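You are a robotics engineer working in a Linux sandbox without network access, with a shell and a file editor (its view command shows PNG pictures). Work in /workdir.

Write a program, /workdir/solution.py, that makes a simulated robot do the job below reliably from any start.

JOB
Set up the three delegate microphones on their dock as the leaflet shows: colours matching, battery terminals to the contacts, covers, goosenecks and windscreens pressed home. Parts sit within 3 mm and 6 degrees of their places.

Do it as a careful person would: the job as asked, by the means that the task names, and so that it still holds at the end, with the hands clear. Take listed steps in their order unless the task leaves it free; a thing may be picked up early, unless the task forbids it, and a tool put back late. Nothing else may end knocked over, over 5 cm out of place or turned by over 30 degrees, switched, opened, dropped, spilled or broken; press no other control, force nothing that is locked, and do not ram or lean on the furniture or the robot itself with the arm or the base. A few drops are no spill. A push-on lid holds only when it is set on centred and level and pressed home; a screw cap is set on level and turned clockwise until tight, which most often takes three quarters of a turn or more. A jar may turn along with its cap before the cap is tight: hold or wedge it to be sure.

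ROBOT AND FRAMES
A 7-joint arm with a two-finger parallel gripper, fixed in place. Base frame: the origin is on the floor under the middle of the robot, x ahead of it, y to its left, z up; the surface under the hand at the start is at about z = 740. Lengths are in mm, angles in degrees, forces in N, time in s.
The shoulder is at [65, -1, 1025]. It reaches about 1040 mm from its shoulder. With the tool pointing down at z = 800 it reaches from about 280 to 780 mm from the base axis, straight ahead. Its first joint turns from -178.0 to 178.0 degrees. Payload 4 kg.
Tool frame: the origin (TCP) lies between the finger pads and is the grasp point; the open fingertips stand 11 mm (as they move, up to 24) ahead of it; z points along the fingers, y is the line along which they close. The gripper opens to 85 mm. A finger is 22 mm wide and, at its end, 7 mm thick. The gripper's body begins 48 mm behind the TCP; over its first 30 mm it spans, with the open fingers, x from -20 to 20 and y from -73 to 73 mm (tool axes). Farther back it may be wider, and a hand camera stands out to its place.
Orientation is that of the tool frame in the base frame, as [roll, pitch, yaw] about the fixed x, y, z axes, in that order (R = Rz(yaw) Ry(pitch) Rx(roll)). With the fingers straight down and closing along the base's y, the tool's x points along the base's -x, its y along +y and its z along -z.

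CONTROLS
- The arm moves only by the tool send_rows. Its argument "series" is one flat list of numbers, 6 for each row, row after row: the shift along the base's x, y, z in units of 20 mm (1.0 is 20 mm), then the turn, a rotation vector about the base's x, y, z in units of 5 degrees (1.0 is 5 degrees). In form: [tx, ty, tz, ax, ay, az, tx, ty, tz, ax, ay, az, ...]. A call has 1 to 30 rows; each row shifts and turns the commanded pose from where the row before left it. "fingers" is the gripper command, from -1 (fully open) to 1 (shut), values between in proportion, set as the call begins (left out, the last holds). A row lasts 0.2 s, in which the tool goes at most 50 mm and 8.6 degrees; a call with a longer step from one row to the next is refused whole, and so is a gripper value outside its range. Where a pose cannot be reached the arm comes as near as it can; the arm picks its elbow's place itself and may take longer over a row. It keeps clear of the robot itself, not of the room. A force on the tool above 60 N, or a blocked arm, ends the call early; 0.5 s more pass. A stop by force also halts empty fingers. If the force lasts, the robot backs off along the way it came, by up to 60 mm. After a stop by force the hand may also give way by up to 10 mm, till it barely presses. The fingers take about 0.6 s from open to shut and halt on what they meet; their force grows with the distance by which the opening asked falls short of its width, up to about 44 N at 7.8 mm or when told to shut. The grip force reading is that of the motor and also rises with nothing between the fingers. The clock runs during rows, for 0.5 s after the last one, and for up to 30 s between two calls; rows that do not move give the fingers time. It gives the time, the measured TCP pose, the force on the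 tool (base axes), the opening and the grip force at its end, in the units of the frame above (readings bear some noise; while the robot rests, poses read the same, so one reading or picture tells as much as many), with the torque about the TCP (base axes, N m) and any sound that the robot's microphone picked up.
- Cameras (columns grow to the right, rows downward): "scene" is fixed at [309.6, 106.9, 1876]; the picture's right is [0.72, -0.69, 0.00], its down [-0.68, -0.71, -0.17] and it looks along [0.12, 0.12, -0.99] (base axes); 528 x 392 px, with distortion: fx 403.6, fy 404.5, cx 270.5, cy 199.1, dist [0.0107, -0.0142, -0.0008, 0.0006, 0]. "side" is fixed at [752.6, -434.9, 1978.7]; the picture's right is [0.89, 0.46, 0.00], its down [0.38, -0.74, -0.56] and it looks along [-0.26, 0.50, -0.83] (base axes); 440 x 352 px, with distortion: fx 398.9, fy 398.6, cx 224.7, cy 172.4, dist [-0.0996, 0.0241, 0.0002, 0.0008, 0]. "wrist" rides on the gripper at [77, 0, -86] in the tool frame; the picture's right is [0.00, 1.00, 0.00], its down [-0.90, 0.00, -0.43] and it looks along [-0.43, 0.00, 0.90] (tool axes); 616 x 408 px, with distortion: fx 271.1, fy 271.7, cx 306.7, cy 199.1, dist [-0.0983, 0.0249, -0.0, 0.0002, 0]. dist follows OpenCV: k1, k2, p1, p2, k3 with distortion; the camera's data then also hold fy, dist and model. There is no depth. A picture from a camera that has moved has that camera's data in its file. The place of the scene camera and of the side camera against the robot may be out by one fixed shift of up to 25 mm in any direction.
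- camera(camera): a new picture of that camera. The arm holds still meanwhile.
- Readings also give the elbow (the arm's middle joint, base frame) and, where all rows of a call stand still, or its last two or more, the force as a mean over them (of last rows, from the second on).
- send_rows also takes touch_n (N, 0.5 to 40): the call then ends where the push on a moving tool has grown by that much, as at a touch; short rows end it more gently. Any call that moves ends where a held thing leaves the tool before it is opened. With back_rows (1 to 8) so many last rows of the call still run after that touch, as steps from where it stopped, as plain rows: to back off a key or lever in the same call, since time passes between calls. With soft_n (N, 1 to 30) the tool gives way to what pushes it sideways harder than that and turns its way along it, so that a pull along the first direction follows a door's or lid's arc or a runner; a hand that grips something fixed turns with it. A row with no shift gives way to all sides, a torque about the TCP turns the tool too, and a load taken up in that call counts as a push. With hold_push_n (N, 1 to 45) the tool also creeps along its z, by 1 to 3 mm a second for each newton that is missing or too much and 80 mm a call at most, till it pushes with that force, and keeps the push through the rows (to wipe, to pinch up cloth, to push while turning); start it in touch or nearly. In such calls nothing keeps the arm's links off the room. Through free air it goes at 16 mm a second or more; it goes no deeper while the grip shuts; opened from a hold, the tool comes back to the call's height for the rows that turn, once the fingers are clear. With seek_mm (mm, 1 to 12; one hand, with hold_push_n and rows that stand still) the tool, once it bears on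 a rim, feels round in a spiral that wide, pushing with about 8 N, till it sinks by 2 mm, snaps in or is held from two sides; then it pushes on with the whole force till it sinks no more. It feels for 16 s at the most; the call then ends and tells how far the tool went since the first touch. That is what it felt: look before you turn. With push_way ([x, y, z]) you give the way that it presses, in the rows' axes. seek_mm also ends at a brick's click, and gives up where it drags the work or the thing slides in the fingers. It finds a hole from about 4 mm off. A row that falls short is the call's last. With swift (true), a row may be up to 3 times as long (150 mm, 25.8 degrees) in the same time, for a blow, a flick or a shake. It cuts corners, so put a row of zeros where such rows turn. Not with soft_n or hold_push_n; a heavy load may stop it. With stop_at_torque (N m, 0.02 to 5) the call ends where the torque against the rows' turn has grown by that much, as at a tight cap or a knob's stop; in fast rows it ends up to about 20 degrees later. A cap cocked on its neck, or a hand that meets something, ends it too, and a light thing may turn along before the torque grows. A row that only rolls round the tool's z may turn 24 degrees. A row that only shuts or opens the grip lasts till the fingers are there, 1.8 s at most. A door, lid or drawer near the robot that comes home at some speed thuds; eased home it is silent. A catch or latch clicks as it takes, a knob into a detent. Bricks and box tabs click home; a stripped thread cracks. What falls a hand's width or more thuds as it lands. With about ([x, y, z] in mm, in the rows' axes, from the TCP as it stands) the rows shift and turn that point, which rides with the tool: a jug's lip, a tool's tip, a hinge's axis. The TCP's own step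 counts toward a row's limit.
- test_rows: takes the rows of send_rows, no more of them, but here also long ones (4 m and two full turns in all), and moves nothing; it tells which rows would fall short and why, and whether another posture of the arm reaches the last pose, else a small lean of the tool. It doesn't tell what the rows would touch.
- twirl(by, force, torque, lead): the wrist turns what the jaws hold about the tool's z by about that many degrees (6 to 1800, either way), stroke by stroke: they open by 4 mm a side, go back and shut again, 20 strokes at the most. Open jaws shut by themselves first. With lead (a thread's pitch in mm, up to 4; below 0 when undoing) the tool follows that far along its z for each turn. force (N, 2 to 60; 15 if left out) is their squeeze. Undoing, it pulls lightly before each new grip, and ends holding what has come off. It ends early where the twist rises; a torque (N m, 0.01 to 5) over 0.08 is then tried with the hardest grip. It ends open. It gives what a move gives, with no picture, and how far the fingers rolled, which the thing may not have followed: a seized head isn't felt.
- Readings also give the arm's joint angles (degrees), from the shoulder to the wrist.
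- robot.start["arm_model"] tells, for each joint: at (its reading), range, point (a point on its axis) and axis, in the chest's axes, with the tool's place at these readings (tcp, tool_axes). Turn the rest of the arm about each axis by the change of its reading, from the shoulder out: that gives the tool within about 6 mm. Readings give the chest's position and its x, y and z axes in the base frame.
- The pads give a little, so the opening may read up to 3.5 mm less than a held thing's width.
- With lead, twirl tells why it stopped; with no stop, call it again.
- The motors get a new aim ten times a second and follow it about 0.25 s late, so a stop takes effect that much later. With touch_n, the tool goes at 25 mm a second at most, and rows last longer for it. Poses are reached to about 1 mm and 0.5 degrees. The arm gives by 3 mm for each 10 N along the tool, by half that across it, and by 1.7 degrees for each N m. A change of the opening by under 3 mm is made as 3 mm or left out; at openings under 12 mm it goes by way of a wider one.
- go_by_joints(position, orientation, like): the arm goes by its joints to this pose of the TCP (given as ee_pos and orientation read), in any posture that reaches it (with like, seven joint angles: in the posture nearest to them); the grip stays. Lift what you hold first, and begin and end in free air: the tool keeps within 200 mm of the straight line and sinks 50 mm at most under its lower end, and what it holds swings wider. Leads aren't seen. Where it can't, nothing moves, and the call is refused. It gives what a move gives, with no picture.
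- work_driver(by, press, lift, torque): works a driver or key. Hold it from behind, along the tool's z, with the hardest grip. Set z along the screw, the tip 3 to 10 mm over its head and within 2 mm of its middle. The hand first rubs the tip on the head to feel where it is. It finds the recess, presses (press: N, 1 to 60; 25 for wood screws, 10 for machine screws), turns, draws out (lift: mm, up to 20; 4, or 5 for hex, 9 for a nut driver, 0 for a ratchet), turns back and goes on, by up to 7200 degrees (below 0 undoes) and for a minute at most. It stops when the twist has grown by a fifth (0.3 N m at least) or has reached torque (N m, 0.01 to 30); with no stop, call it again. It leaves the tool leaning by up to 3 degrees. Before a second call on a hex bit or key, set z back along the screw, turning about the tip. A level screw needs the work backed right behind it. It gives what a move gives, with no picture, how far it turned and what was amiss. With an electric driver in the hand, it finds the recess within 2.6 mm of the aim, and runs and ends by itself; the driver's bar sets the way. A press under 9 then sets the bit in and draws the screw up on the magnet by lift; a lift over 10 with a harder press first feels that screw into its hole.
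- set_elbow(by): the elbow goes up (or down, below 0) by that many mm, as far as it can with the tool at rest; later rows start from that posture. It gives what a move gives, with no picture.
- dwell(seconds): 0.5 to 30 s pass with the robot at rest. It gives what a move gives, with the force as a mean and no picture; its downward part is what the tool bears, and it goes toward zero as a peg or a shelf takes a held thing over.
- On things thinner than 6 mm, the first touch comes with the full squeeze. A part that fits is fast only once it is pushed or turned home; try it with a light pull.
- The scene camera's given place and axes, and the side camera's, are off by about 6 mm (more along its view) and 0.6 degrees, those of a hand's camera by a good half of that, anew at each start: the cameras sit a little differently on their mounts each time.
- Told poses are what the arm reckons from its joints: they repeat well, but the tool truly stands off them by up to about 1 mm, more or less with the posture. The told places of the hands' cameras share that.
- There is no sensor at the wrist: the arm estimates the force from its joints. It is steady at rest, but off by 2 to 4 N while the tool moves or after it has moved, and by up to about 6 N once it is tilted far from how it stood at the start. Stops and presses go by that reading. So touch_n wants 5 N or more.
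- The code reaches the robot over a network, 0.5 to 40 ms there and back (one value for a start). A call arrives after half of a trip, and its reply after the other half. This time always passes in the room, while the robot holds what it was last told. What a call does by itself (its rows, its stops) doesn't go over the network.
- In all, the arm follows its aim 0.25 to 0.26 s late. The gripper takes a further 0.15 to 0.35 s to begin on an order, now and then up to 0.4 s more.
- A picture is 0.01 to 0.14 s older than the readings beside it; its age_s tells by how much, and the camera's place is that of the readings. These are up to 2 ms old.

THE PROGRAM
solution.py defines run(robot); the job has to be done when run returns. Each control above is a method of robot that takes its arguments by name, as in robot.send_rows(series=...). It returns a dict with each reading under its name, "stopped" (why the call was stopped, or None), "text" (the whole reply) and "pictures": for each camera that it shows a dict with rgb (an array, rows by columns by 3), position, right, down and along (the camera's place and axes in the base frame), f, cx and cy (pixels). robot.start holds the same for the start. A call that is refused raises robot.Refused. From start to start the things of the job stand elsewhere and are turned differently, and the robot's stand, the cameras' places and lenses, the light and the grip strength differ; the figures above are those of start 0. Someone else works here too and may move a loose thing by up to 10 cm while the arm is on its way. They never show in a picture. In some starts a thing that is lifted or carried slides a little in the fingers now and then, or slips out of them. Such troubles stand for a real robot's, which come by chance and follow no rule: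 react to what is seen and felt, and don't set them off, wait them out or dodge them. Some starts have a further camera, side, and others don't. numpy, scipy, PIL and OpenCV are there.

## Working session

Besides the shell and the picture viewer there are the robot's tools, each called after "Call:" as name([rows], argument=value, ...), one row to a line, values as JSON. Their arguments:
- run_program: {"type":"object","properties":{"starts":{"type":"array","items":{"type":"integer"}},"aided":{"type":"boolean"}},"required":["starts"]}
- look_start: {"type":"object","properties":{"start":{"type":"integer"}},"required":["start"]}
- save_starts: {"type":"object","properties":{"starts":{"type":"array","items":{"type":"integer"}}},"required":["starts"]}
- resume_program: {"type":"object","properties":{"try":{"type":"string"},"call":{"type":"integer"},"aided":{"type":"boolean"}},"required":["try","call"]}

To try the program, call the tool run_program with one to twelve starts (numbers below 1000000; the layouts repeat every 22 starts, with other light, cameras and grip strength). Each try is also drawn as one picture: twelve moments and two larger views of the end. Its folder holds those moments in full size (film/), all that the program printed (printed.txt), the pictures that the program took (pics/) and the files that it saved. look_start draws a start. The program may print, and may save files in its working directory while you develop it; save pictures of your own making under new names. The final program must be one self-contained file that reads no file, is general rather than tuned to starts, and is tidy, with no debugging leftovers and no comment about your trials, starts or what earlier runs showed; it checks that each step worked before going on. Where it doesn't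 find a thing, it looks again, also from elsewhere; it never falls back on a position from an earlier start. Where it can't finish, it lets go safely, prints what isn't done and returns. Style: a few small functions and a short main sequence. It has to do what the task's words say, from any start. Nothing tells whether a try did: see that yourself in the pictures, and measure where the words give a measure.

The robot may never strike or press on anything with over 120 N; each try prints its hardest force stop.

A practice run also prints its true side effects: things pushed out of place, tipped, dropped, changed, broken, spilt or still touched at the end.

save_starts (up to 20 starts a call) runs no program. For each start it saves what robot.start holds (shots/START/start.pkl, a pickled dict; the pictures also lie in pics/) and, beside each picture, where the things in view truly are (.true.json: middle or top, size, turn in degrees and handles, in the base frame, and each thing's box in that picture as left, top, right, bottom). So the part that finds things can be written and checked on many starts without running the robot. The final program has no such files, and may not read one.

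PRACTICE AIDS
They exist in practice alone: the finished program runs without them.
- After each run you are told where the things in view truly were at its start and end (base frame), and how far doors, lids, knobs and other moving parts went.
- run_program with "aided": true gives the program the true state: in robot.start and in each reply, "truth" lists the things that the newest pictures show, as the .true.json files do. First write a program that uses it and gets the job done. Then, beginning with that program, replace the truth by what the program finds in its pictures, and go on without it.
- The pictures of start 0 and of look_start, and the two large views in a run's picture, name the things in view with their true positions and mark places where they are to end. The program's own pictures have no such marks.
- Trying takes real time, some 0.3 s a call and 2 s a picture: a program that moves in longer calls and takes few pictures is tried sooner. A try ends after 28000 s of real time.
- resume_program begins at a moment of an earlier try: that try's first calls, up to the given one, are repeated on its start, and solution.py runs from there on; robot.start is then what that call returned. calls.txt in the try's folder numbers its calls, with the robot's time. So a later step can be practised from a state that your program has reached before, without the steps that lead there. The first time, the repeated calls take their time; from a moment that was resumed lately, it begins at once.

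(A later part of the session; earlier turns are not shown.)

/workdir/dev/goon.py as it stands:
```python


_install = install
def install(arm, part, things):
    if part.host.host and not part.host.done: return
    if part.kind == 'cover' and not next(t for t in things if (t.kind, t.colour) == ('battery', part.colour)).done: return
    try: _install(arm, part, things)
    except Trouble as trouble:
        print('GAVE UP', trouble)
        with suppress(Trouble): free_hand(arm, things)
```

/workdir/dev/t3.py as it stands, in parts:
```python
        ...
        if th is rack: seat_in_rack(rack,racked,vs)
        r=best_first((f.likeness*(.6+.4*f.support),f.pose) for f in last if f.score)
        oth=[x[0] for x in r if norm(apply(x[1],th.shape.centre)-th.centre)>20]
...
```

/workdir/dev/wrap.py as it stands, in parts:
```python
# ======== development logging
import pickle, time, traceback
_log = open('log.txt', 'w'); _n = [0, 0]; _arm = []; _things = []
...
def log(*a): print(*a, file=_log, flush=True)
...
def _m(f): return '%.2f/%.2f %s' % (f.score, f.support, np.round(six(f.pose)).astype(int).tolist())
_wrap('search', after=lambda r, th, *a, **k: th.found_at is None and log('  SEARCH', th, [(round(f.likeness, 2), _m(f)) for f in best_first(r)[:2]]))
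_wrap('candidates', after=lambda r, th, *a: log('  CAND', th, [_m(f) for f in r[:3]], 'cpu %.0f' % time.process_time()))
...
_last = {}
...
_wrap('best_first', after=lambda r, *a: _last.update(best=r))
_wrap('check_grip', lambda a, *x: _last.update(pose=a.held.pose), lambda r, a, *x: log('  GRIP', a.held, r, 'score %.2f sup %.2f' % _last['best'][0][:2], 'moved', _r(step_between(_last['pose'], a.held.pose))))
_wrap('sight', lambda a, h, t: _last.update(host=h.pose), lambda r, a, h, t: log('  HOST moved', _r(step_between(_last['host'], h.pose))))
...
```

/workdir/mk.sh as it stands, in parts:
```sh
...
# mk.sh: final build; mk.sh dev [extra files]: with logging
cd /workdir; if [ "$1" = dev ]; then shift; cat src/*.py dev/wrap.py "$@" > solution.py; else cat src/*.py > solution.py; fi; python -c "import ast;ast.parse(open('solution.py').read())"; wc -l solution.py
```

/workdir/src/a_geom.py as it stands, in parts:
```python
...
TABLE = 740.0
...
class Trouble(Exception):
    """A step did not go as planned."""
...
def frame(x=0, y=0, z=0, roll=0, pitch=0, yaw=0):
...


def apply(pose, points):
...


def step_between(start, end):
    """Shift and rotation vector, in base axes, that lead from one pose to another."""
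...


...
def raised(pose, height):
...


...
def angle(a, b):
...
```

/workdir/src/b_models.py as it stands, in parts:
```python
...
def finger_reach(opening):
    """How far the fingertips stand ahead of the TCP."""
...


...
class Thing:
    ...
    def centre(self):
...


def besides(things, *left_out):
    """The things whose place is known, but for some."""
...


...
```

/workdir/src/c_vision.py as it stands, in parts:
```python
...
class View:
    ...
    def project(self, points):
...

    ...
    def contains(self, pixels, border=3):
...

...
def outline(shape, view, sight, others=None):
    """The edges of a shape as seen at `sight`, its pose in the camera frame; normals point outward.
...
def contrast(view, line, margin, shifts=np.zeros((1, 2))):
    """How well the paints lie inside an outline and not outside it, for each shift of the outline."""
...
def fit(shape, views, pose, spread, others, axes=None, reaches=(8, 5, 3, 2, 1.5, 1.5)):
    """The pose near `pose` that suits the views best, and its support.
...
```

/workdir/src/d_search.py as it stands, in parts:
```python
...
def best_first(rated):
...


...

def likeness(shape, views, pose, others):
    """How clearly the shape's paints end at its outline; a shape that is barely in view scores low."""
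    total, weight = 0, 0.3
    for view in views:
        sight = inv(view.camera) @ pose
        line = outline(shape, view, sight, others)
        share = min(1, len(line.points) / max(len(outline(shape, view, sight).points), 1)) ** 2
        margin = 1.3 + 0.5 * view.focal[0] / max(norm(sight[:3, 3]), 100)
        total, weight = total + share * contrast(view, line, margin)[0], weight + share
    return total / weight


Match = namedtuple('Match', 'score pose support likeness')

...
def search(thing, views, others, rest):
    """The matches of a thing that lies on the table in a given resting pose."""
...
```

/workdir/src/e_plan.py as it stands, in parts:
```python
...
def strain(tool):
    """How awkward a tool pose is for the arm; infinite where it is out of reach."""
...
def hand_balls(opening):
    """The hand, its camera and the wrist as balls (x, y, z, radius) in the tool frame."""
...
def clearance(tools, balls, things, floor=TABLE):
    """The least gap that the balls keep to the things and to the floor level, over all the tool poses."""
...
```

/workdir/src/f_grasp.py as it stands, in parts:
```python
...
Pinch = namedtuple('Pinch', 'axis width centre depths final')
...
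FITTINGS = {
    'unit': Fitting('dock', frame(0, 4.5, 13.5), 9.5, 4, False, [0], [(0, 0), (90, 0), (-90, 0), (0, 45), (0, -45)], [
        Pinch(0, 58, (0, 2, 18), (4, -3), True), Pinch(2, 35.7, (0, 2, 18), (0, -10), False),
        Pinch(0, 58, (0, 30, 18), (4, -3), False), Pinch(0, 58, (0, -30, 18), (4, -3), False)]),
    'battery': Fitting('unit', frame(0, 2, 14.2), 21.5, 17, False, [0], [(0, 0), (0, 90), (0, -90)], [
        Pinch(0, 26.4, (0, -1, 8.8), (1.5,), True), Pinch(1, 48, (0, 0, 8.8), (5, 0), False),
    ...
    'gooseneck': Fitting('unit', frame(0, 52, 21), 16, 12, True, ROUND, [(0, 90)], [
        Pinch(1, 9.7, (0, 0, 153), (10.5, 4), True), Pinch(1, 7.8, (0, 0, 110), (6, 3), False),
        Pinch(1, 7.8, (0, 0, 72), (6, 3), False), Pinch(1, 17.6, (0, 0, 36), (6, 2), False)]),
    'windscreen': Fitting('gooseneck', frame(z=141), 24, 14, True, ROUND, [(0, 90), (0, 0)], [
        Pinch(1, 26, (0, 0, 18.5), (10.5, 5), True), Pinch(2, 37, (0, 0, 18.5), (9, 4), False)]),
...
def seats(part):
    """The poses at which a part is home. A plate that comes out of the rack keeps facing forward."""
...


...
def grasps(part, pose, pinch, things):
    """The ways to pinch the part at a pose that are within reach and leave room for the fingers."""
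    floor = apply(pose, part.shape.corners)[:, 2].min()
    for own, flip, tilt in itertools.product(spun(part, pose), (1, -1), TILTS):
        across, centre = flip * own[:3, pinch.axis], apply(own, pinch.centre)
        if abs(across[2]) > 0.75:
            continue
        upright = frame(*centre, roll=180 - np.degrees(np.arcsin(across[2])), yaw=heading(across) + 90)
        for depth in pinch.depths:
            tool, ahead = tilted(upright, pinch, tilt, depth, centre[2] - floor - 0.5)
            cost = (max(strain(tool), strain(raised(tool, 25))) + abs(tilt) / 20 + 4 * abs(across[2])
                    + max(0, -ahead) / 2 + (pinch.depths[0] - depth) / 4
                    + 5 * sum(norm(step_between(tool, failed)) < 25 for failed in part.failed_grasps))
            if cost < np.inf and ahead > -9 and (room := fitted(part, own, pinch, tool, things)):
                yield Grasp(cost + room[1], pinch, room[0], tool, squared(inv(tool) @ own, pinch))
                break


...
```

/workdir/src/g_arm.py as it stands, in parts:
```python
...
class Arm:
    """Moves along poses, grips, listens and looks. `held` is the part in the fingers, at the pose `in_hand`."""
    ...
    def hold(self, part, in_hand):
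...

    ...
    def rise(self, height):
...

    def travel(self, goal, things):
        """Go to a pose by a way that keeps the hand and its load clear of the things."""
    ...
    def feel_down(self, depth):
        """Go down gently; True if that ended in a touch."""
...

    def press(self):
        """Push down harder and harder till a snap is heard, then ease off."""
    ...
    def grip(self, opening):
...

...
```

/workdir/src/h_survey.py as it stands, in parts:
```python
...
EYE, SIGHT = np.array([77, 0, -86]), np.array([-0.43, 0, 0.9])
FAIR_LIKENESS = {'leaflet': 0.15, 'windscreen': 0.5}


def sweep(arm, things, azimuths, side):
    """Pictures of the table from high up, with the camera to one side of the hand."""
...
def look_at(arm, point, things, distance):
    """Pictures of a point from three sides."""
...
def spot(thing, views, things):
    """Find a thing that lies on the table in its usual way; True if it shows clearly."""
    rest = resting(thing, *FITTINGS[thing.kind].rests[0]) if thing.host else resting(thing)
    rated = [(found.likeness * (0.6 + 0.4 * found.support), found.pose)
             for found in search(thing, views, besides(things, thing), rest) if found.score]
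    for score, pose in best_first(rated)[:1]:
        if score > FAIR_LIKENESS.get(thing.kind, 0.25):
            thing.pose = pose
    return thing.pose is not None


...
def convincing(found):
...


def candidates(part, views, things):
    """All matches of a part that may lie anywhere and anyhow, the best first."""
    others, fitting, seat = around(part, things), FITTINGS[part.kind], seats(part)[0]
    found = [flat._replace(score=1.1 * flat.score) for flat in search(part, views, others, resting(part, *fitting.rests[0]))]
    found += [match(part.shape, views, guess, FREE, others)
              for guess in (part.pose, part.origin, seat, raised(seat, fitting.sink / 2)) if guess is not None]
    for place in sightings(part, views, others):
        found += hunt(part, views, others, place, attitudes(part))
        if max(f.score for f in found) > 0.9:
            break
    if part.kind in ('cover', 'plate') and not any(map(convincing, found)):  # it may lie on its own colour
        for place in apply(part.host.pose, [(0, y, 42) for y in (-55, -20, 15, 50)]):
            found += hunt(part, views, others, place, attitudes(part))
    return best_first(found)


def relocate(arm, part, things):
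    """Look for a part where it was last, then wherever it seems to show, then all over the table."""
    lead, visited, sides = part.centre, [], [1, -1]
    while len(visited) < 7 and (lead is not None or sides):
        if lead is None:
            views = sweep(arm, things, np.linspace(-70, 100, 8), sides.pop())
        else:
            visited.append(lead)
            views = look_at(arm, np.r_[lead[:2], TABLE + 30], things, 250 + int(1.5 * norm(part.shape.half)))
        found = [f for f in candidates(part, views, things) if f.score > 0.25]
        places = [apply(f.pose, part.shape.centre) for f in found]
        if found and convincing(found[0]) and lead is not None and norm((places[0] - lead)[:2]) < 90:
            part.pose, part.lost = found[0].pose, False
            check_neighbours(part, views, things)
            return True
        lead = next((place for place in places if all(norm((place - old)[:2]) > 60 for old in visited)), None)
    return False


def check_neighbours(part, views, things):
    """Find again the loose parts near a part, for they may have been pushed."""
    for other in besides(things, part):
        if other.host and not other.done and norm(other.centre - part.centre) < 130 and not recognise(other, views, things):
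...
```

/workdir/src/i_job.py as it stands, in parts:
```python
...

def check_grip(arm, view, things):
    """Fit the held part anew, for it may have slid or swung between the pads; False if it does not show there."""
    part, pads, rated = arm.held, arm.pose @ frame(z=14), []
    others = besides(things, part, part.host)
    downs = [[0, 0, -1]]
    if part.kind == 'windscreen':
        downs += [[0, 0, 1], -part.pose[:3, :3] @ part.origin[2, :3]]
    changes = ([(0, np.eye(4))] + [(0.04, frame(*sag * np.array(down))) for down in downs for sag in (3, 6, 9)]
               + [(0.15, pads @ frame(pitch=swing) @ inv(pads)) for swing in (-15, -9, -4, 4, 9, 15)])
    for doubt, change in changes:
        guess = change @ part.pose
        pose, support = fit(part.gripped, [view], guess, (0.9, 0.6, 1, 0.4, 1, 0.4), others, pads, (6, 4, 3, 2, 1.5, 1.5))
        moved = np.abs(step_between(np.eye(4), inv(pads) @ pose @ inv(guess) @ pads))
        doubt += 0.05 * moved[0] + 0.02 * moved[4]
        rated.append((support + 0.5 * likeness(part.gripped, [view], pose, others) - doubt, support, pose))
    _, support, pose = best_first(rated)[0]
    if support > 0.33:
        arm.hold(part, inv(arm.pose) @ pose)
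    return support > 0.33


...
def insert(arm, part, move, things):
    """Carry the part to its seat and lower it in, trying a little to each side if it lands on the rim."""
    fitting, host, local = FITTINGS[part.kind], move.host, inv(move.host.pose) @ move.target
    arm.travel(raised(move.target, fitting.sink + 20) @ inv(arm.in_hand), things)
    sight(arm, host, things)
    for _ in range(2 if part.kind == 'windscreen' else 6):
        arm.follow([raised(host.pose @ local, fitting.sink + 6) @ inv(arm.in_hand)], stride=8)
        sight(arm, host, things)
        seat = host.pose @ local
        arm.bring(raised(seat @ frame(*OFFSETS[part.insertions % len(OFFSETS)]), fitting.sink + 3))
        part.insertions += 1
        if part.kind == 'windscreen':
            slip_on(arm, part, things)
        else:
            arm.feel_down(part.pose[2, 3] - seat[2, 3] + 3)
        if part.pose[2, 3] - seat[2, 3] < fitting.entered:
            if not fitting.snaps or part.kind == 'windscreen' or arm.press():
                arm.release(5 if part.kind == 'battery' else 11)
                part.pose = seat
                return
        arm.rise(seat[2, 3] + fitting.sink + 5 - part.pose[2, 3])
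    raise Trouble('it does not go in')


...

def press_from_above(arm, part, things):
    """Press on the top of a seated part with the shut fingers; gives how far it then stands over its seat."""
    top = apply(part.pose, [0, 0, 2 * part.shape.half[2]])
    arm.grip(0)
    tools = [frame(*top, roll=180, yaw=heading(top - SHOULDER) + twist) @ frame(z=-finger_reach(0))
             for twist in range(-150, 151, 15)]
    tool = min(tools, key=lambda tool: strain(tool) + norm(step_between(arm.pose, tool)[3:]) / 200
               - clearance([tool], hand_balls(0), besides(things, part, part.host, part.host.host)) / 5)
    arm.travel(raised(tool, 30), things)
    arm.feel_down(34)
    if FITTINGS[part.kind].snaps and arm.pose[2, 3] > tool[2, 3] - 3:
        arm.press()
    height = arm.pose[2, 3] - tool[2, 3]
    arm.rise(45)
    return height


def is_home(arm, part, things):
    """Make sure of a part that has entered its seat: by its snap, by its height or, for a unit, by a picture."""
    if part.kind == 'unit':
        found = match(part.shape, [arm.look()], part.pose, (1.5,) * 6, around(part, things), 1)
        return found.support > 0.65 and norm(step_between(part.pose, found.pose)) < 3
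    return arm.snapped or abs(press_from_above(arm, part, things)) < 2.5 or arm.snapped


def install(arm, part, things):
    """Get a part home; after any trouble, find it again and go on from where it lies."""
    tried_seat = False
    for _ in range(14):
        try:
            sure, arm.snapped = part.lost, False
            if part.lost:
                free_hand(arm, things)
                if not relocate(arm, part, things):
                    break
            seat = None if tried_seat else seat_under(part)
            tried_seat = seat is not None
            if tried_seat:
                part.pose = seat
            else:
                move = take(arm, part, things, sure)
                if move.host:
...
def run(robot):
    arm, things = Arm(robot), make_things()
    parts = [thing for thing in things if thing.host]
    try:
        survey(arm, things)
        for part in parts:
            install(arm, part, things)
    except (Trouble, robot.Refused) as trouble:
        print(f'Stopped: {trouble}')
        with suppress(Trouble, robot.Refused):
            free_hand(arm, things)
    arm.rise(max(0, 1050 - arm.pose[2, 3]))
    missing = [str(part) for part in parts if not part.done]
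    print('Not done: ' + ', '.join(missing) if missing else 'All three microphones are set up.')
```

```bash
cd /workdir && cat > /tmp/ed.py <<'EOF'
def sub(f,a,b):
    s=open(f).read(); assert s.count(a)==1,(f,a,s.count(a)); open(f,'w').write(s.replace(a,b))
def func(f,name,new):
    import re
    s=open(f).read(); a=s.index('def '+name+'('); m=re.search(r'\n\n\n',s[a:]); b=a+m.start() if m else len(s)
    open(f,'w').write(s[:a]+new.strip('\n')+(s[b:] if m else '\n'))
EOF
python - <<'EOF'
exec(open('/tmp/ed.py').read())
func('src/d_search.py','likeness','''
def likeness(shape, views, pose, others, bonus=0):
    """How clearly the shape's paints end at its outline, plus a bonus; a shape that is barely in view scores low."""
    total, weight = 0, 0.3
    for view in views:
        sight = inv(view.camera) @ pose
        line = outline(shape, view, sight, others)
        share = min(1, len(line.points) / max(len(outline(shape, view, sight).points), 1)) ** 2
        margin = 1.3 + 0.5 * view.focal[0] / max(norm(sight[:3, 3]), 100)
        total, weight = total + share * (contrast(view, line, margin)[0] + bonus), weight + share
    return total / weight
''')
func('src/d_search.py','match','''
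def is_buried(shape, pose, others):
    """Whether a shape would lie within the table or another thing."""
    for other in others:
        planes = other.shape.bulk @ inv(other.pose)
        depth = -np.max(planes[planes[:, 2] > -0.5] @ np.r_[apply(pose, shape.centre), 1])
        if other.kind in ('dock', 'rack', 'leaflet', 'unit', 'battery') and depth > 0.3 * min(other.shape.half):
            return True
    return apply(pose, shape.corners)[:, 2].min() < TABLE - 5


def match(shape, views, guess, spread, others, reach=8):
    """Fit a shape near a guess and rate the result."""
    views = [view for view in views if view.contains(view.project(apply(guess, shape.centre)), -50)]
    pose, support = fit(shape, views, guess, spread, others, reaches=np.geomspace(reach + shape.mark_size / 20, 1.7, 6))
    score = 0 if is_buried(shape, pose, others) else support * likeness(shape, views, pose, others, 0.6)
    return Match(score, pose, support)
''')
sub('src/d_search.py',"'score pose support likeness'","'score pose support'")
sub('src/h_survey.py','''    rated = [(found.likeness * (0.6 + 0.4 * found.support), found.pose)
             for found in search(thing, views, besides(things, thing), rest) if found.score]
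''','''    others = besides(things, thing)
    rated = [(likeness(thing.shape, views, found.pose, others) * (0.6 + 0.4 * found.support), found.pose)
             for found in search(thing, views, others, rest) if found.score]
''')
sub('src/h_survey.py',"'windscreen': 0.5}\n","""'windscreen': 0.5}
# Places on its host where a part may come to lie, and where its colour does not give it away.
PERCHES = dict.fromkeys(('cover', 'plate'), [(0, y, 42) for y in (-55, -20, 15, 50)]) | {'windscreen': [(0, 0, 175)]}
""")
sub('src/h_survey.py','''    if part.kind in ('cover', 'plate') and not any(map(convincing, found)):  # it may lie on its own colour
        for place in apply(part.host.pose, [(0, y, 42) for y in (-55, -20, 15, 50)]):
''','''    if part.kind in PERCHES and not any(map(convincing, found)):
        for place in apply(part.host.pose, PERCHES[part.kind]):
''')
func('src/h_survey.py','relocate','''
def relocate(arm, part, things):
    """Look for a part where it was last, then wherever it seems to show, then all over the table."""
    leads, visited, sides = [np.r_[part.centre[:2], TABLE + 30]], [], [1, -1]
    if part.kind == 'windscreen' and norm(part.pose[:3, 3] - seats(part)[0][:3, 3]) < 50:
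        leads.insert(0, part.centre)
    while len(visited) < 8 and (leads or sides):
        lead = leads.pop(0) if leads else None
        if lead is None:
            views = sweep(arm, things, np.linspace(-70, 100, 8), sides.pop())
        else:
            visited.append(lead)
            views = look_at(arm, lead, things, 230 + int(1.5 * norm(part.shape.half)))
        found = [f for f in candidates(part, views, things) if f.score > 0.25]
        places = [apply(f.pose, part.shape.centre) for f in found]
        if found and convincing(found[0]) and lead is not None and norm((places[0] - lead) * [1, 1, 0.6]) < 100:
            part.pose, part.lost = found[0].pose, False
            check_neighbours(part, views, things)
            return True
        leads = [place for place in places if all(norm(place - old) > 60 for old in visited + leads)][:1] + leads
    return False
''')
func('src/i_job.py','check_grip','''
def check_grip(arm, view, things):
    """Fit the held part anew, for it may have slid between the pads; False if it does not show there."""
    part, pads, rated = arm.held, arm.pose @ frame(z=14), []
    others = besides(things, part, part.host)
    ways = [np.array([0, 0, -1])] + [np.array([0, 0, 1])] * (part.kind == 'windscreen')
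    former_down = -part.pose[:3, :3] @ part.origin[2, :3]
    if angle(former_down, ways[0]) > 20:
        ways.append(former_down)
    for shift in [np.zeros(3)] + [way * length for way in ways for length in (3, 6, 9, 12.5)]:
        guess = frame(*shift) @ part.pose
        pose, support = fit(part.gripped, [view], guess, (0.9, 0.6, 1, 0.4, 1, 0.4), others, pads, (6, 4, 3, 2, 1.5, 1.5))
        doubt = 0.05 * abs((pose - guess)[:3, 3] @ pads[:3, 0]) + shift.any() * (0.2 if part.kind == 'plate' else 0.07)
        rated.append((support + 0.5 * likeness(part.gripped, [view], pose, others) - doubt, pose))
    score, pose = best_first(rated)[0]
    if score > 0.42:
        arm.hold(part, inv(arm.pose) @ pose)
    return score > 0.42 or part.kind == 'plate'  # seen edge on, a plate hardly shows
''')
sub('src/i_job.py',"abs((pose - guess)[:3, 3] @ pads[:3, 0])","abs((inv(pads) @ pose @ inv(guess) @ pads)[0, 3])")
func('src/i_job.py','press_from_above','''
def press_from_above(arm, part, things):
    """Press on the top of a seated part with the shut fingers; gives how far it then stands over its seat."""
    top, rated = apply(part.pose, [0, 0, 2 * part.shape.half[2]]), []
    others = besides(things, part, part.host, part.host.host)
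    arm.grip(0)
    for yaw, tilt in itertools.product(range(0, 360, 15), (0, 25, -25)):
        tool = frame(*top, roll=180, yaw=yaw) @ frame(pitch=tilt) @ frame(x=11 * np.sign(tilt), z=-finger_reach(0))
        cost = strain(raised(tool, 35)) + strain(tool) + abs(tilt) / 4 + norm(step_between(arm.pose, tool)[3:]) / 200
        rated.append((clearance([tool], hand_balls(0), others) / 5 - cost, tool))
    tool = best_first(rated)[0][1]
    arm.travel(raised(tool, 30), things)
    arm.feel_down(36)
    if FITTINGS[part.kind].snaps and arm.pose[2, 3] > tool[2, 3] - 3.5:
        arm.press()
    height = arm.pose[2, 3] - tool[2, 3]
    arm.rise(45)
    return height
''')
sub('src/i_job.py',"abs(press_from_above(arm, part, things)) < 2.5","-3.5 < press_from_above(arm, part, things) < 2.8")
sub('src/i_job.py',"range(2 if part.kind == 'windscreen' else 6)","range(1 if part.kind == 'windscreen' else 6)")
sub('src/i_job.py','''    arm.rise(max(0, 1050 - arm.pose[2, 3]))
''','''    with suppress(Trouble, robot.Refused):
        arm.rise(max(0, 1050 - arm.pose[2, 3]))
''')
sub('src/f_grasp.py',"frame(z=141), 24, 14,","frame(z=141), 24, 19,")
sub('src/f_grasp.py','''Pinch(1, 7.8, (0, 0, 110), (6, 3), False),
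        Pinch(1, 7.8, (0, 0, 72), (6, 3), False), Pinch(1, 17.6, (0, 0, 36), (6, 2), False)''','''Pinch(1, 7.8, (0, 0, 110), (6, 3), True),
        Pinch(1, 7.8, (0, 0, 72), (6, 3), True), Pinch(1, 17.6, (0, 0, 36), (6, 2), True)''')
sub('src/f_grasp.py','''                    + max(0, -ahead) / 2 + (pinch.depths[0] - depth) / 4
''','''                    + max(0, -ahead) / 2 + (pinch.depths[0] - depth) / 4 + lever / 40
''')
sub('src/f_grasp.py','''        upright = frame(*centre, roll=180''','''        lever = norm((centre - apply(own, part.shape.centre))[:2])
        upright = frame(*centre, roll=180''')
sub('dev/wrap.py',"[(round(f.likeness, 2), _m(f)) for f in best_first(r)[:2]]","[_m(f) for f in best_first(r)[:2]]")
sub('dev/wrap.py',"'score %.2f sup %.2f' % _last['best'][0][:2]","'score %.2f sup %.2f' % (_last['best'][0][0], _last['best'][0][0])")
sub('dev/wrap.py',"import pickle, time, traceback","import pickle, time, traceback, warnings; warnings.simplefilter('ignore', UserWarning)")
EOF
cat > dev/drop.py <<'EOF'


# ======== forced drops
_rng = []; _drop = {}; _cmd = [-1.0]; _count = {}
_take = take
def take(arm, part, things, sure):
    if not _rng: _rng.append(np.random.default_rng(int(abs(sum(t.found_at[0] for t in things)) * 1000)))
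    r = _rng[0]; n = _count.get(part, 0); _drop.clear()
    if r.random() < (DROP.get(part.kind, 0.4) if n == 0 else 0.1 if n == 1 else 0):
        _drop.update(phase=r.choice(['rise', 'carry', 'seat'], p=[0.25, 0.55, 0.2]), share=r.random(), calls=0, part=part)
    return _take(arm, part, things, sure)
DROP = {'unit': 0.35, 'battery': 0.6, 'cover': 0.5, 'gooseneck': 0.35, 'windscreen': 0.35, 'plate': 0.4}
_send = Arm.send
def _dropping(arm, steps, **options):
    if 'fingers' in options: _cmd[0] = options['fingers']
    if _drop and arm.held is _drop['part'] and not options:
        _drop['calls'] += 1; c, k = _drop['calls'], None
        if _drop['phase'] == 'rise' and c == 1: k = len(steps) - 1
        if _drop['phase'] == 'carry' and c == 2: k = int(_drop['share'] * (len(steps) - 1))
        if _drop['phase'] == 'seat' and c > 2 and len(steps) < 4: k = 0
        if k is not None:
            part = arm.held; _count[part] = _count.get(part, 0) + 1; log('DROP', part, _drop['phase']); _drop.clear()
            if k: _send(arm, steps[:k])
            arm.held = None; old = _cmd[0]
            _send(arm, (list(steps[k:]) + [np.zeros(6)] * 3)[:3], fingers=float(np.clip(1 - 2 * (arm.opening + 12) / 85, -1, 1)))
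            part.pose = arm.pose @ arm.in_hand
            _send(arm, [np.zeros(6)] * 2); _send(arm, [np.zeros(6)], fingers=old)
            arm.held = part if arm.opening > 1 else None
            raise Trouble('forced drop')
    return _send(arm, steps, **options)
Arm.send = _dropping
_print0 = _print
def _print(*a, **k):
    if 'file' in k or re.search('GAVE|Not done|All three|Stopped|Traceback', str(a[0])): _print0(*a, **k)
import re
EOF
export OMP_NUM_THREADS=1 OPENBLAS_NUM_THREADS=1; sed -i 's/r=best_first((f.likeness\*(.6+.4\*f.support),f.pose) for f in last if f.score)/r=best_first((likeness(th.shape,vs,f.pose,besides(things,th))*(.6+.4*f.support),f.pose) for f in last if f.score)/' dev/t3.py
sed -i '/^def attitudes/,/return \[frame(roll/d' dev/h1.py; (python dev/h1.py > /tmp/a.txt 2>&1; python dev/t3.py 13 >> /tmp/a.txt 2>&1 &) ; python dev/t7.py 0 2 9 13 14 21; cat /tmp/a.txt | cut -c1-200; ./mk.sh dev dev/goon.py dev/drop.py
```

```text
0: un ba co go wi 8[20/20]STAGE pl strain 3 t11
2: un ba co go wi 6[10/100] pl strain 3 t13
9: un ba co go wi 13[45/45]STAGE 7[0/90] pl strain 3 t12
13: un ba co go wi pl strain 2 t7
14: un 5[20/20]STAGE ba co go wi pl strain 2 t10
21: un ba co go wi pl strain 3 t9
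battery [[ 494. -197.  802.]
 [ 439. -579.  740.]]
   [(np.float64(0.85), np.float64(0.85), [480.0, -204.0, 808.0, -179.0, 1.0, 128.0]), (np.float64(0.85), np.float64(0.85), [480.0, -205.0, 790.0, -1.0, -1.0, -52.0]), (np.float64(0.85), np.float64(0.8
   [] t7
plate [[ 471. -439.  796.]]
   [(np.float64(0.88), np.float64(0.73), [471.0, -430.0, 756.0, -1.0, -0.0, 89.0]), (np.float64(0.88), np.float64(0.72), [471.0, -430.0, 756.0, 1.0, 0.0, -91.0]), (np.float64(0.64), np.float64(0.57), 
unit [[599.  30. 774.]]
   [(np.float64(1.16), np.float64(0.91), [594.0, 32.0, 755.0, 9.0, -10.0, -131.0]), (np.float64(1.16), np.float64(0.9), [594.0, 32.0, 755.0, 9.0, -10.0, -131.0]), (np.float64(0.44), np.float64(0.92), 
gooseneck [[ 631. -469.  787.]
 [ 587. -567.  740.]
 [ 720. -398.  740.]]
   [(np.float64(0.68), np.float64(0.87), [631.0, -470.0, 753.0, -0.0, -0.0, 99.0]), (np.float64(0.68), np.float64(0.87), [631.0, -470.0, 753.0, -0.0, 0.0, -132.0]), (np.float64(0.68), np.float64(0.86)
   [(np.float64(0.12), np.float64(0.23), [605.0, -527.0, 770.0, -175.0, 79.0, 75.0]), (np.float64(0.08), np.float64(0.17), [614.0, -536.0, 744.0, 1.0, 58.0, -141.0]), (np.float64(0.07), np.float64(0.1
   [] t15
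13: dock True 6.7 le39/10 ra55/33 un48/12 un41/04 un40/08!!5/-0 ba37/32!!4/-0 ba32/28!!4/-1 ba28/22!!3/1 co49/07 co35/06!!3/-1 co52/12!!4/0!!5/0 wi62/00!!6/93 wi63/03!!6/179 wi57/16!!5/-1!!4/-1!!5/-1 
1480 solution.py
```

Call:
run_program(starts=[40,41,42,43,44,45,46,47], aided=true)

```text
start 40: the program ran to its end; ended at 4291 s after 2280 calls; force stops 0; side effects: none; picture: runs/015_start40/film.png
truly, at the start (base frame, mm): charging dock middle [561.0, 65.0, 751.0], turned 0.0 degrees; delegate unit middle [588.0, 288.0, 758.0], turned -93.0 degrees; block battery middle [348.0, 131.0, 749.0], turned 88.0 degrees; name plate middle [505.0, -294.0, 778.0], turned -92.0 degrees; delegate unit middle [543.0, 591.0, 758.0], turned 142.0 degrees; block battery middle [381.0, -123.0, 749.0], turned -180.0 degrees; name plate middle [511.0, -158.0, 778.0], turned -92.0 degrees; delegate unit middle [537.0, 405.0, 758.0], turned 107.0 degrees; block battery middle [343.0, 340.0, 749.0], turned 48.0 degrees; name plate middle [508.0, -226.0, 778.0], turned -92.0 degrees; battery cover middle [427.0, 535.0, 747.0], turned 168.0 degrees; gooseneck middle [571.0, -228.0, 837.0], turned -2.0 degrees; foam windscreen middle [746.0, -281.0, 753.0], turned -171.0 degrees; battery cover middle [578.0, 205.0, 747.0], turned -171.0 degrees; gooseneck middle [568.0, -296.0, 837.0], turned -2.0 degrees; foam windscreen middle [364.0, -334.0, 753.0], turned -120.0 degrees
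truly, at the end (base frame, mm): charging dock middle [515.0, 10.0, 751.0], turned 1.0 degrees; delegate unit middle [553.0, 260.0, 758.0], turned -64.0 degrees; block battery middle [348.0, 131.0, 749.0], turned 88.0 degrees; name plate middle [505.0, -294.0, 778.0], turned -92.0 degrees; delegate unit middle [536.0, 494.0, 758.0], turned -54.0 degrees; block battery middle [381.0, -123.0, 749.0], turned -180.0 degrees; name plate middle [511.0, -158.0, 778.0], turned -92.0 degrees; delegate unit middle [463.0, 334.0, 758.0], turned 120.0 degrees; block battery middle [343.0, 340.0, 749.0], turned 48.0 degrees; name plate middle [508.0, -226.0, 778.0], turned -92.0 degrees; battery cover middle [427.0, 535.0, 747.0], turned 168.0 degrees; gooseneck middle [571.0, -228.0, 837.0], turned -2.0 degrees; foam windscreen middle [746.0, -281.0, 753.0], turned -171.0 degrees; battery cover middle [593.0, 191.0, 747.0], turned 173.0 degrees; gooseneck middle [568.0, -296.0, 837.0], turned -2.0 degrees; foam windscreen middle [364.0, -334.0, 753.0], turned -120.0 degrees
GAVE UP unit (red) could not be found or fitted
GAVE UP unit (green) could not be found or fitted
GAVE UP unit (blue) could not be found or fitted
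Not done: unit (red), unit (green), unit (blue), battery (red), battery (green), battery (blue), cover (red), cover (green), cover (blue), gooseneck (red), gooseneck (green), gooseneck (blue), windscreen (red), windscreen (green), windscreen (blue), plate (red), plate (green), plate (blue)

start 41: the program ran to its end; ended at 3206 s after 1230 calls; force stops 2, the hardest at 60 N; side effects: none; picture: runs/015_start41/film.png
truly, at the start (base frame, mm): charging dock middle [463.0, 330.0, 751.0], turned -50.0 degrees; delegate unit middle [311.0, 460.0, 758.0], turned -45.0 degrees; block battery middle [727.0, -48.0, 749.0], turned -63.0 degrees; name plate middle [673.0, 33.0, 778.0], turned -40.0 degrees; delegate unit middle [30.0, 528.0, 758.0], turned 24.0 degrees; block battery middle [419.0, 102.0, 749.0], turned 29.0 degrees; name plate middle [569.0, 121.0, 778.0], turned -40.0 degrees; delegate unit middle [202.0, 568.0, 758.0], turned -122.0 degrees; block battery middle [352.0, 236.0, 749.0], turned 140.0 degrees; name plate middle [621.0, 77.0, 778.0], turned -40.0 degrees; battery cover middle [130.0, 727.0, 747.0], turned 113.0 degrees; gooseneck middle [662.0, 125.0, 837.0], turned 50.0 degrees; foam windscreen middle [781.0, 169.0, 753.0], turned 95.0 degrees; battery cover middle [66.0, 646.0, 747.0], turned 108.0 degrees; gooseneck middle [713.0, 81.0, 837.0], turned 50.0 degrees; foam windscreen middle [708.0, 297.0, 753.0], turned 49.0 degrees
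truly, at the end (base frame, mm): charging dock middle [463.0, 330.0, 751.0], turned -50.0 degrees; delegate unit middle [406.0, 406.0, 772.0], turned -50.0 degrees; block battery middle [530.0, 262.0, 776.0], turned -50.0 degrees; name plate middle [362.0, 368.0, 798.0], turned -50.0 degrees; delegate unit middle [467.0, 334.0, 772.0], turned -50.0 degrees; block battery middle [468.0, 336.0, 776.0], turned -50.0 degrees; name plate middle [420.0, 297.0, 800.0], turned -81.0 degrees; delegate unit middle [529.0, 261.0, 772.0], turned -49.0 degrees; block battery middle [408.0, 408.0, 776.0], turned -51.0 degrees; name plate middle [601.0, 90.0, 778.0], turned -44.0 degrees; battery cover middle [408.0, 407.0, 793.0], turned 130.0 degrees; gooseneck middle [446.0, 440.0, 857.0], turned 58.0 degrees; foam windscreen middle [446.0, 440.0, 934.0], turned -155.0 degrees; battery cover middle [468.0, 336.0, 793.0], turned 130.0 degrees; gooseneck middle [507.0, 368.0, 857.0], turned 52.0 degrees; foam windscreen middle [507.0, 368.0, 934.0], turned -180.0 degrees
GAVE UP plate (blue) could not be found or fitted
Not done: plate (blue)

start 42: the program ran to its end; ended at 2159 s after 872 calls; force stops 0; side effects: none; picture: runs/015_start42/film.png
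truly, at the start (base frame, mm): charging dock middle [542.0, 355.0, 751.0], turned -43.0 degrees; delegate unit middle [399.0, 524.0, 758.0], turned 149.0 degrees; block battery middle [505.0, 145.0, 749.0], turned 18.0 degrees; name plate middle [761.0, 44.0, 778.0], turned -48.0 degrees; delegate unit middle [286.0, 683.0, 758.0], turned -49.0 degrees; block battery middle [401.0, 288.0, 749.0], turned -86.0 degrees; name plate middle [670.0, 145.0, 778.0], turned -48.0 degrees; delegate unit middle [130.0, 602.0, 758.0], turned 138.0 degrees; block battery middle [605.0, 70.0, 749.0], turned 53.0 degrees; name plate middle [716.0, 95.0, 778.0], turned -48.0 degrees; battery cover middle [200.0, 360.0, 747.0], turned -121.0 degrees; gooseneck middle [763.0, 137.0, 837.0], turned 42.0 degrees; foam windscreen middle [719.0, -85.0, 753.0], turned 164.0 degrees; battery cover middle [280.0, 443.0, 747.0], turned 27.0 degrees; gooseneck middle [808.0, 86.0, 837.0], turned 42.0 degrees; foam windscreen middle [304.0, 198.0, 753.0], turned 95.0 degrees
truly, at the end (base frame, mm): charging dock middle [542.0, 356.0, 751.0], turned -43.0 degrees; delegate unit middle [477.0, 425.0, 772.0], turned -43.0 degrees; block battery middle [548.0, 362.0, 776.0], turned -43.0 degrees; name plate middle [436.0, 379.0, 798.0], turned -43.0 degrees; delegate unit middle [545.0, 360.0, 772.0], turned -44.0 degrees; block battery middle [480.0, 427.0, 776.0], turned -43.0 degrees; name plate middle [504.0, 317.0, 798.0], turned -44.0 degrees; delegate unit middle [614.0, 294.0, 772.0], turned -43.0 degrees; block battery middle [616.0, 296.0, 776.0], turned -43.0 degrees; name plate middle [706.0, 92.0, 787.0], turned -57.0 degrees; battery cover middle [479.0, 426.0, 793.0],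 turned 136.0 degrees; gooseneck middle [513.0, 463.0, 857.0], turned 80.0 degrees; foam windscreen middle [513.0, 463.0, 934.0], turned 170.0 degrees; battery cover middle [547.0, 362.0, 793.0], turned -44.0 degrees; gooseneck middle [685.0, 394.0, 748.0], turned 50.0 degrees; foam windscreen middle [304.0, 198.0, 753.0], turned 95.0 degrees
GAVE UP gooseneck (green) could not be found or fitted
GAVE UP plate (blue) could not be found or fitted
Not done: gooseneck (green), windscreen (green), plate (blue)

start 43: the program ran to its end; ended at 2712 s after 1057 calls; force stops 0; side effects: none; picture: runs/015_start43/film.png
truly, at the start (base frame, mm): charging dock middle [556.0, 352.0, 751.0], turned 134.0 degrees; delegate unit middle [357.0, 455.0, 758.0], turned -43.0 degrees; block battery middle [455.0, 84.0, 749.0], turned 56.0 degrees; name plate middle [764.0, 76.0, 778.0], turned -54.0 degrees; delegate unit middle [232.0, 682.0, 758.0], turned -143.0 degrees; block battery middle [498.0, 199.0, 749.0], turned -72.0 degrees; name plate middle [684.0, 185.0, 778.0], turned -54.0 degrees; delegate unit middle [337.0, 551.0, 758.0], turned -46.0 degrees; block battery middle [434.0, 249.0, 749.0], turned 79.0 degrees; name plate middle [724.0, 130.0, 778.0], turned -54.0 degrees; battery cover middle [197.0, 562.0, 747.0], turned -121.0 degrees; gooseneck middle [775.0, 168.0, 837.0], turned 36.0 degrees; foam windscreen middle [584.0, 48.0, 753.0], turned 123.0 degrees; battery cover middle [129.0, 460.0, 747.0], turned 53.0 degrees; gooseneck middle [815.0, 113.0, 837.0], turned 36.0 degrees; foam windscreen middle [666.0, 28.0, 753.0], turned -82.0 degrees
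truly, at the end (base frame, mm): charging dock middle [559.0, 352.0, 751.0], turned 134.0 degrees; delegate unit middle [621.0, 281.0, 772.0], turned 134.0 degrees; block battery middle [488.0, 413.0, 776.0], turned -46.0 degrees; name plate middle [663.0, 322.0, 798.0], turned 134.0 degrees; delegate unit middle [556.0, 349.0, 772.0], turned 134.0 degrees; block battery middle [619.0, 280.0, 776.0], turned 134.0 degrees; name plate middle [598.0, 390.0, 798.0], turned 134.0 degrees; delegate unit middle [489.0, 415.0, 772.0], turned 134.0 degrees; block battery middle [556.0, 347.0, 776.0], turned 133.0 degrees; name plate middle [533.0, 457.0, 798.0], turned 134.0 degrees; battery cover middle [619.0, 279.0, 793.0], turned 134.0 degrees; gooseneck middle [583.0, 244.0, 857.0], turned 70.0 degrees; foam windscreen middle [583.0, 244.0, 934.0], turned -85.0 degrees; battery cover middle [555.0, 348.0, 793.0], turned -46.0 degrees; gooseneck middle [519.0, 313.0, 857.0], turned 34.0 degrees; foam windscreen middle [519.0, 313.0, 934.0], turned 137.0 degrees
GAVE UP cover (red) could not be found or fitted
GAVE UP cover (blue) could not be found or fitted
GAVE UP gooseneck (blue) could not be found or fitted
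Not done: cover (red), cover (blue), gooseneck (blue), windscreen (blue)

start 44: the program ran to its end; ended at 1700 s after 778 calls; force stops 0; side effects: none; picture: runs/015_start44/film.png
truly, at the start (base frame, mm): charging dock middle [497.0, 249.0, 751.0], turned -45.0 degrees; delegate unit middle [372.0, 449.0, 758.0], turned -47.0 degrees; block battery middle [466.0, 31.0, 749.0], turned -166.0 degrees; name plate middle [748.0, 15.0, 778.0], turned -45.0 degrees; delegate unit middle [261.0, 666.0, 758.0], turned -169.0 degrees; block battery middle [301.0, 228.0, 749.0], turned -62.0 degrees; name plate middle [652.0, 112.0, 778.0], turned -45.0 degrees; delegate unit middle [217.0, 475.0, 758.0], turned -29.0 degrees; block battery middle [345.0, 161.0, 749.0], turned 125.0 degrees; name plate middle [700.0, 63.0, 778.0], turned -45.0 degrees; battery cover middle [26.0, 444.0, 747.0], turned 54.0 degrees; gooseneck middle [745.0, 108.0, 837.0], turned 45.0 degrees; foam windscreen middle [633.0, 26.0, 753.0], turned -74.0 degrees; battery cover middle [222.0, 289.0, 747.0], turned 155.0 degrees; gooseneck middle [793.0, 60.0, 837.0], turned 45.0 degrees; foam windscreen middle [659.0, -65.0, 753.0], turned -119.0 degrees
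truly, at the end (base frame, mm): charging dock middle [497.0, 249.0, 751.0], turned -45.0 degrees; delegate unit middle [433.0, 321.0, 772.0], turned -45.0 degrees; block battery middle [503.0, 254.0, 776.0], turned -46.0 degrees; name plate middle [390.0, 278.0, 798.0], turned -45.0 degrees; delegate unit middle [501.0, 252.0, 772.0], turned -45.0 degrees; block battery middle [568.0, 187.0, 776.0], turned -45.0 degrees; name plate middle [459.0, 211.0, 798.0], turned -45.0 degrees; delegate unit middle [567.0, 184.0, 772.0], turned -45.0 degrees; block battery middle [435.0, 323.0, 776.0], turned -46.0 degrees; name plate middle [525.0, 144.0, 798.0], turned -45.0 degrees; battery cover middle [435.0, 323.0, 793.0], turned -45.0 degrees; gooseneck middle [470.0, 358.0, 857.0], turned 124.0 degrees; foam windscreen middle [470.0, 358.0, 934.0], turned 153.0 degrees; battery cover middle [502.0, 254.0, 793.0], turned 135.0 degrees; gooseneck middle [538.0, 289.0, 857.0], turned 74.0 degrees; foam windscreen middle [538.0, 289.0, 934.0], turned 6.0 degrees
All three microphones are set up.

start 45: the program ran to its end; ended at 1806 s after 789 calls; force stops 0; side effects: none; picture: runs/015_start45/film.png
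truly, at the start (base frame, mm): charging dock middle [518.0, 275.0, 751.0], turned -49.0 degrees; delegate unit middle [406.0, 482.0, 758.0], turned -46.0 degrees; block battery middle [530.0, -37.0, 749.0], turned 10.0 degrees; name plate middle [757.0, 16.0, 778.0], turned -52.0 degrees; delegate unit middle [238.0, 664.0, 758.0], turned -127.0 degrees; block battery middle [306.0, 280.0, 749.0], turned 68.0 degrees; name plate middle [672.0, 122.0, 778.0], turned -52.0 degrees; delegate unit middle [320.0, 518.0, 758.0], turned -42.0 degrees; block battery middle [509.0, 483.0, 749.0], turned 134.0 degrees; name plate middle [714.0, 69.0, 778.0], turned -52.0 degrees; battery cover middle [205.0, 553.0, 747.0], turned -1.0 degrees; gooseneck middle [764.0, 108.0, 837.0], turned 38.0 degrees; foam windscreen middle [596.0, 73.0, 753.0], turned -150.0 degrees; battery cover middle [194.0, 288.0, 747.0], turned 130.0 degrees; gooseneck middle [806.0, 55.0, 837.0], turned 38.0 degrees; foam windscreen middle [431.0, 146.0, 753.0], turned 74.0 degrees
truly, at the end (base frame, mm): charging dock middle [518.0, 275.0, 751.0], turned -49.0 degrees; delegate unit middle [460.0, 349.0, 772.0], turned -49.0 degrees; block battery middle [522.0, 280.0, 776.0], turned -49.0 degrees; name plate middle [416.0, 310.0, 798.0], turned 130.0 degrees; delegate unit middle [521.0, 278.0, 772.0], turned -49.0 degrees; block battery middle [462.0, 350.0, 776.0], turned -50.0 degrees; name plate middle [475.0, 239.0, 798.0], turned -50.0 degrees; delegate unit middle [584.0, 206.0, 772.0], turned -50.0 degrees; block battery middle [586.0, 207.0, 776.0], turned -50.0 degrees; name plate middle [538.0, 167.0, 798.0], turned -50.0 degrees; battery cover middle [462.0, 351.0, 793.0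], turned -49.0 degrees; gooseneck middle [500.0, 383.0, 857.0], turned 82.0 degrees; foam windscreen middle [500.0, 383.0, 934.0], turned 153.0 degrees; battery cover middle [522.0, 280.0, 793.0], turned 131.0 degrees; gooseneck middle [560.0, 312.0, 857.0], turned 63.0 degrees; foam windscreen middle [560.0, 312.0, 934.0], turned -95.0 degrees
All three microphones are set up.

start 46: the program ran to its end; ended at 2333 s after 978 calls; force stops 0; side effects: none; picture: runs/015_start46/film.png
truly, at the start (base frame, mm): charging dock middle [505.0, 51.0, 751.0], turned -90.0 degrees; delegate unit middle [539.0, 264.0, 758.0], turned 89.0 degrees; block battery middle [639.0, 95.0, 749.0], turned -16.0 degrees; name plate middle [473.0, -282.0, 778.0], turned -90.0 degrees; delegate unit middle [475.0, 487.0, 758.0], turned 22.0 degrees; block battery middle [377.0, -226.0, 749.0], turned 173.0 degrees; name plate middle [474.0, -146.0, 778.0], turned -90.0 degrees; delegate unit middle [542.0, 351.0, 758.0], turned -91.0 degrees; block battery middle [368.0, 221.0, 749.0], turned 136.0 degrees; name plate middle [473.0, -214.0, 778.0], turned -90.0 degrees; battery cover middle [370.0, 480.0, 747.0], turned -24.0 degrees; gooseneck middle [536.0, -215.0, 837.0], turned 0.0 degrees; foam windscreen middle [640.0, -393.0, 753.0], turned -61.0 degrees; battery cover middle [280.0, 189.0, 747.0], turned 30.0 degrees; gooseneck middle [536.0, -283.0, 837.0], turned 0.0 degrees; foam windscreen middle [291.0, 109.0, 753.0], turned 139.0 degrees
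truly, at the end (base frame, mm): charging dock middle [505.0, 51.0, 751.0], turned -90.0 degrees; delegate unit middle [510.0, 147.0, 772.0], turned -90.0 degrees; block battery middle [512.0, 50.0, 776.0], turned -91.0 degrees; name plate middle [448.0, 147.0, 798.0], turned -90.0 degrees; delegate unit middle [510.0, 51.0, 772.0], turned -91.0 degrees; block battery middle [513.0, 146.0, 776.0], turned -90.0 degrees; name plate middle [452.0, 50.0, 798.0], turned 89.0 degrees; delegate unit middle [510.0, -45.0, 772.0], turned -90.0 degrees; block battery middle [512.0, -44.0, 776.0], turned 90.0 degrees; name plate middle [450.0, -46.0, 798.0], turned -90.0 degrees; battery cover middle [512.0, 147.0, 793.0], turned -90.0 degrees; gooseneck middle [562.0, 147.0, 857.0], turned 122.0 degrees; foam windscreen middle [491.0, -241.0, 783.0], turned -36.0 degrees; battery cover middle [512.0, 51.0, 793.0], turned -91.0 degrees; gooseneck middle [562.0, 50.0, 857.0], turned 69.0 degrees; foam windscreen middle [562.0, 50.0, 934.0], turned 158.0 degrees
GAVE UP windscreen (red) could not be found or fitted
Not done: windscreen (red)

start 47: the program ran to its end; ended at 1828 s after 794 calls; force stops 0; side effects: none; picture: runs/015_start47/film.png
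truly, at the start (base frame, mm): charging dock middle [461.0, -88.0, 751.0], turned -79.0 degrees; delegate unit middle [534.0, 124.0, 758.0], turned -85.0 degrees; block battery middle [306.0, -26.0, 749.0], turned 149.0 degrees; name plate middle [573.0, -494.0, 778.0], turned -68.0 degrees; delegate unit middle [598.0, 393.0, 758.0], turned -63.0 degrees; block battery middle [618.0, -23.0, 749.0], turned -49.0 degrees; name plate middle [522.0, -368.0, 778.0], turned -68.0 degrees; delegate unit middle [602.0, 236.0, 758.0], turned -65.0 degrees; block battery middle [306.0, 179.0, 749.0], turned 133.0 degrees; name plate middle [547.0, -431.0, 778.0], turned -68.0 degrees; battery cover middle [442.0, 352.0, 747.0], turned 2.0 degrees; gooseneck middle [606.0, -407.0, 837.0], turned 22.0 degrees; foam windscreen middle [329.0, -324.0, 753.0], turned 142.0 degrees; battery cover middle [340.0, 342.0, 747.0], turned -104.0 degrees; gooseneck middle [632.0, -470.0, 837.0], turned 22.0 degrees; foam windscreen middle [417.0, -326.0, 753.0], turned 164.0 degrees
truly, at the end (base frame, mm): charging dock middle [461.0, -88.0, 751.0], turned -79.0 degrees; delegate unit middle [448.0, 7.0, 772.0], turned -79.0 degrees; block battery middle [468.0, -86.0, 776.0], turned -80.0 degrees; name plate middle [389.0, -5.0, 798.0], turned -80.0 degrees; delegate unit middle [466.0, -86.0, 772.0], turned -80.0 degrees; block battery middle [451.0, 7.0, 776.0], turned -79.0 degrees; name plate middle [407.0, -98.0, 798.0], turned -80.0 degrees; delegate unit middle [483.0, -179.0, 772.0], turned -79.0 degrees; block battery middle [484.0, -180.0, 776.0], turned -79.0 degrees; name plate middle [426.0, -191.0, 798.0], turned -79.0 degrees; battery cover middle [450.0, 7.0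, 793.0], turned -79.0 degrees; gooseneck middle [499.0, 16.0, 857.0], turned 90.0 degrees; foam windscreen middle [499.0, 16.0, 934.0], turned 134.0 degrees; battery cover middle [468.0, -86.0, 793.0], turned -80.0 degrees; gooseneck middle [517.0, -77.0, 857.0], turned -155.0 degrees; foam windscreen middle [517.0, -77.0, 934.0], turned -125.0 degrees
All three microphones are set up.
```

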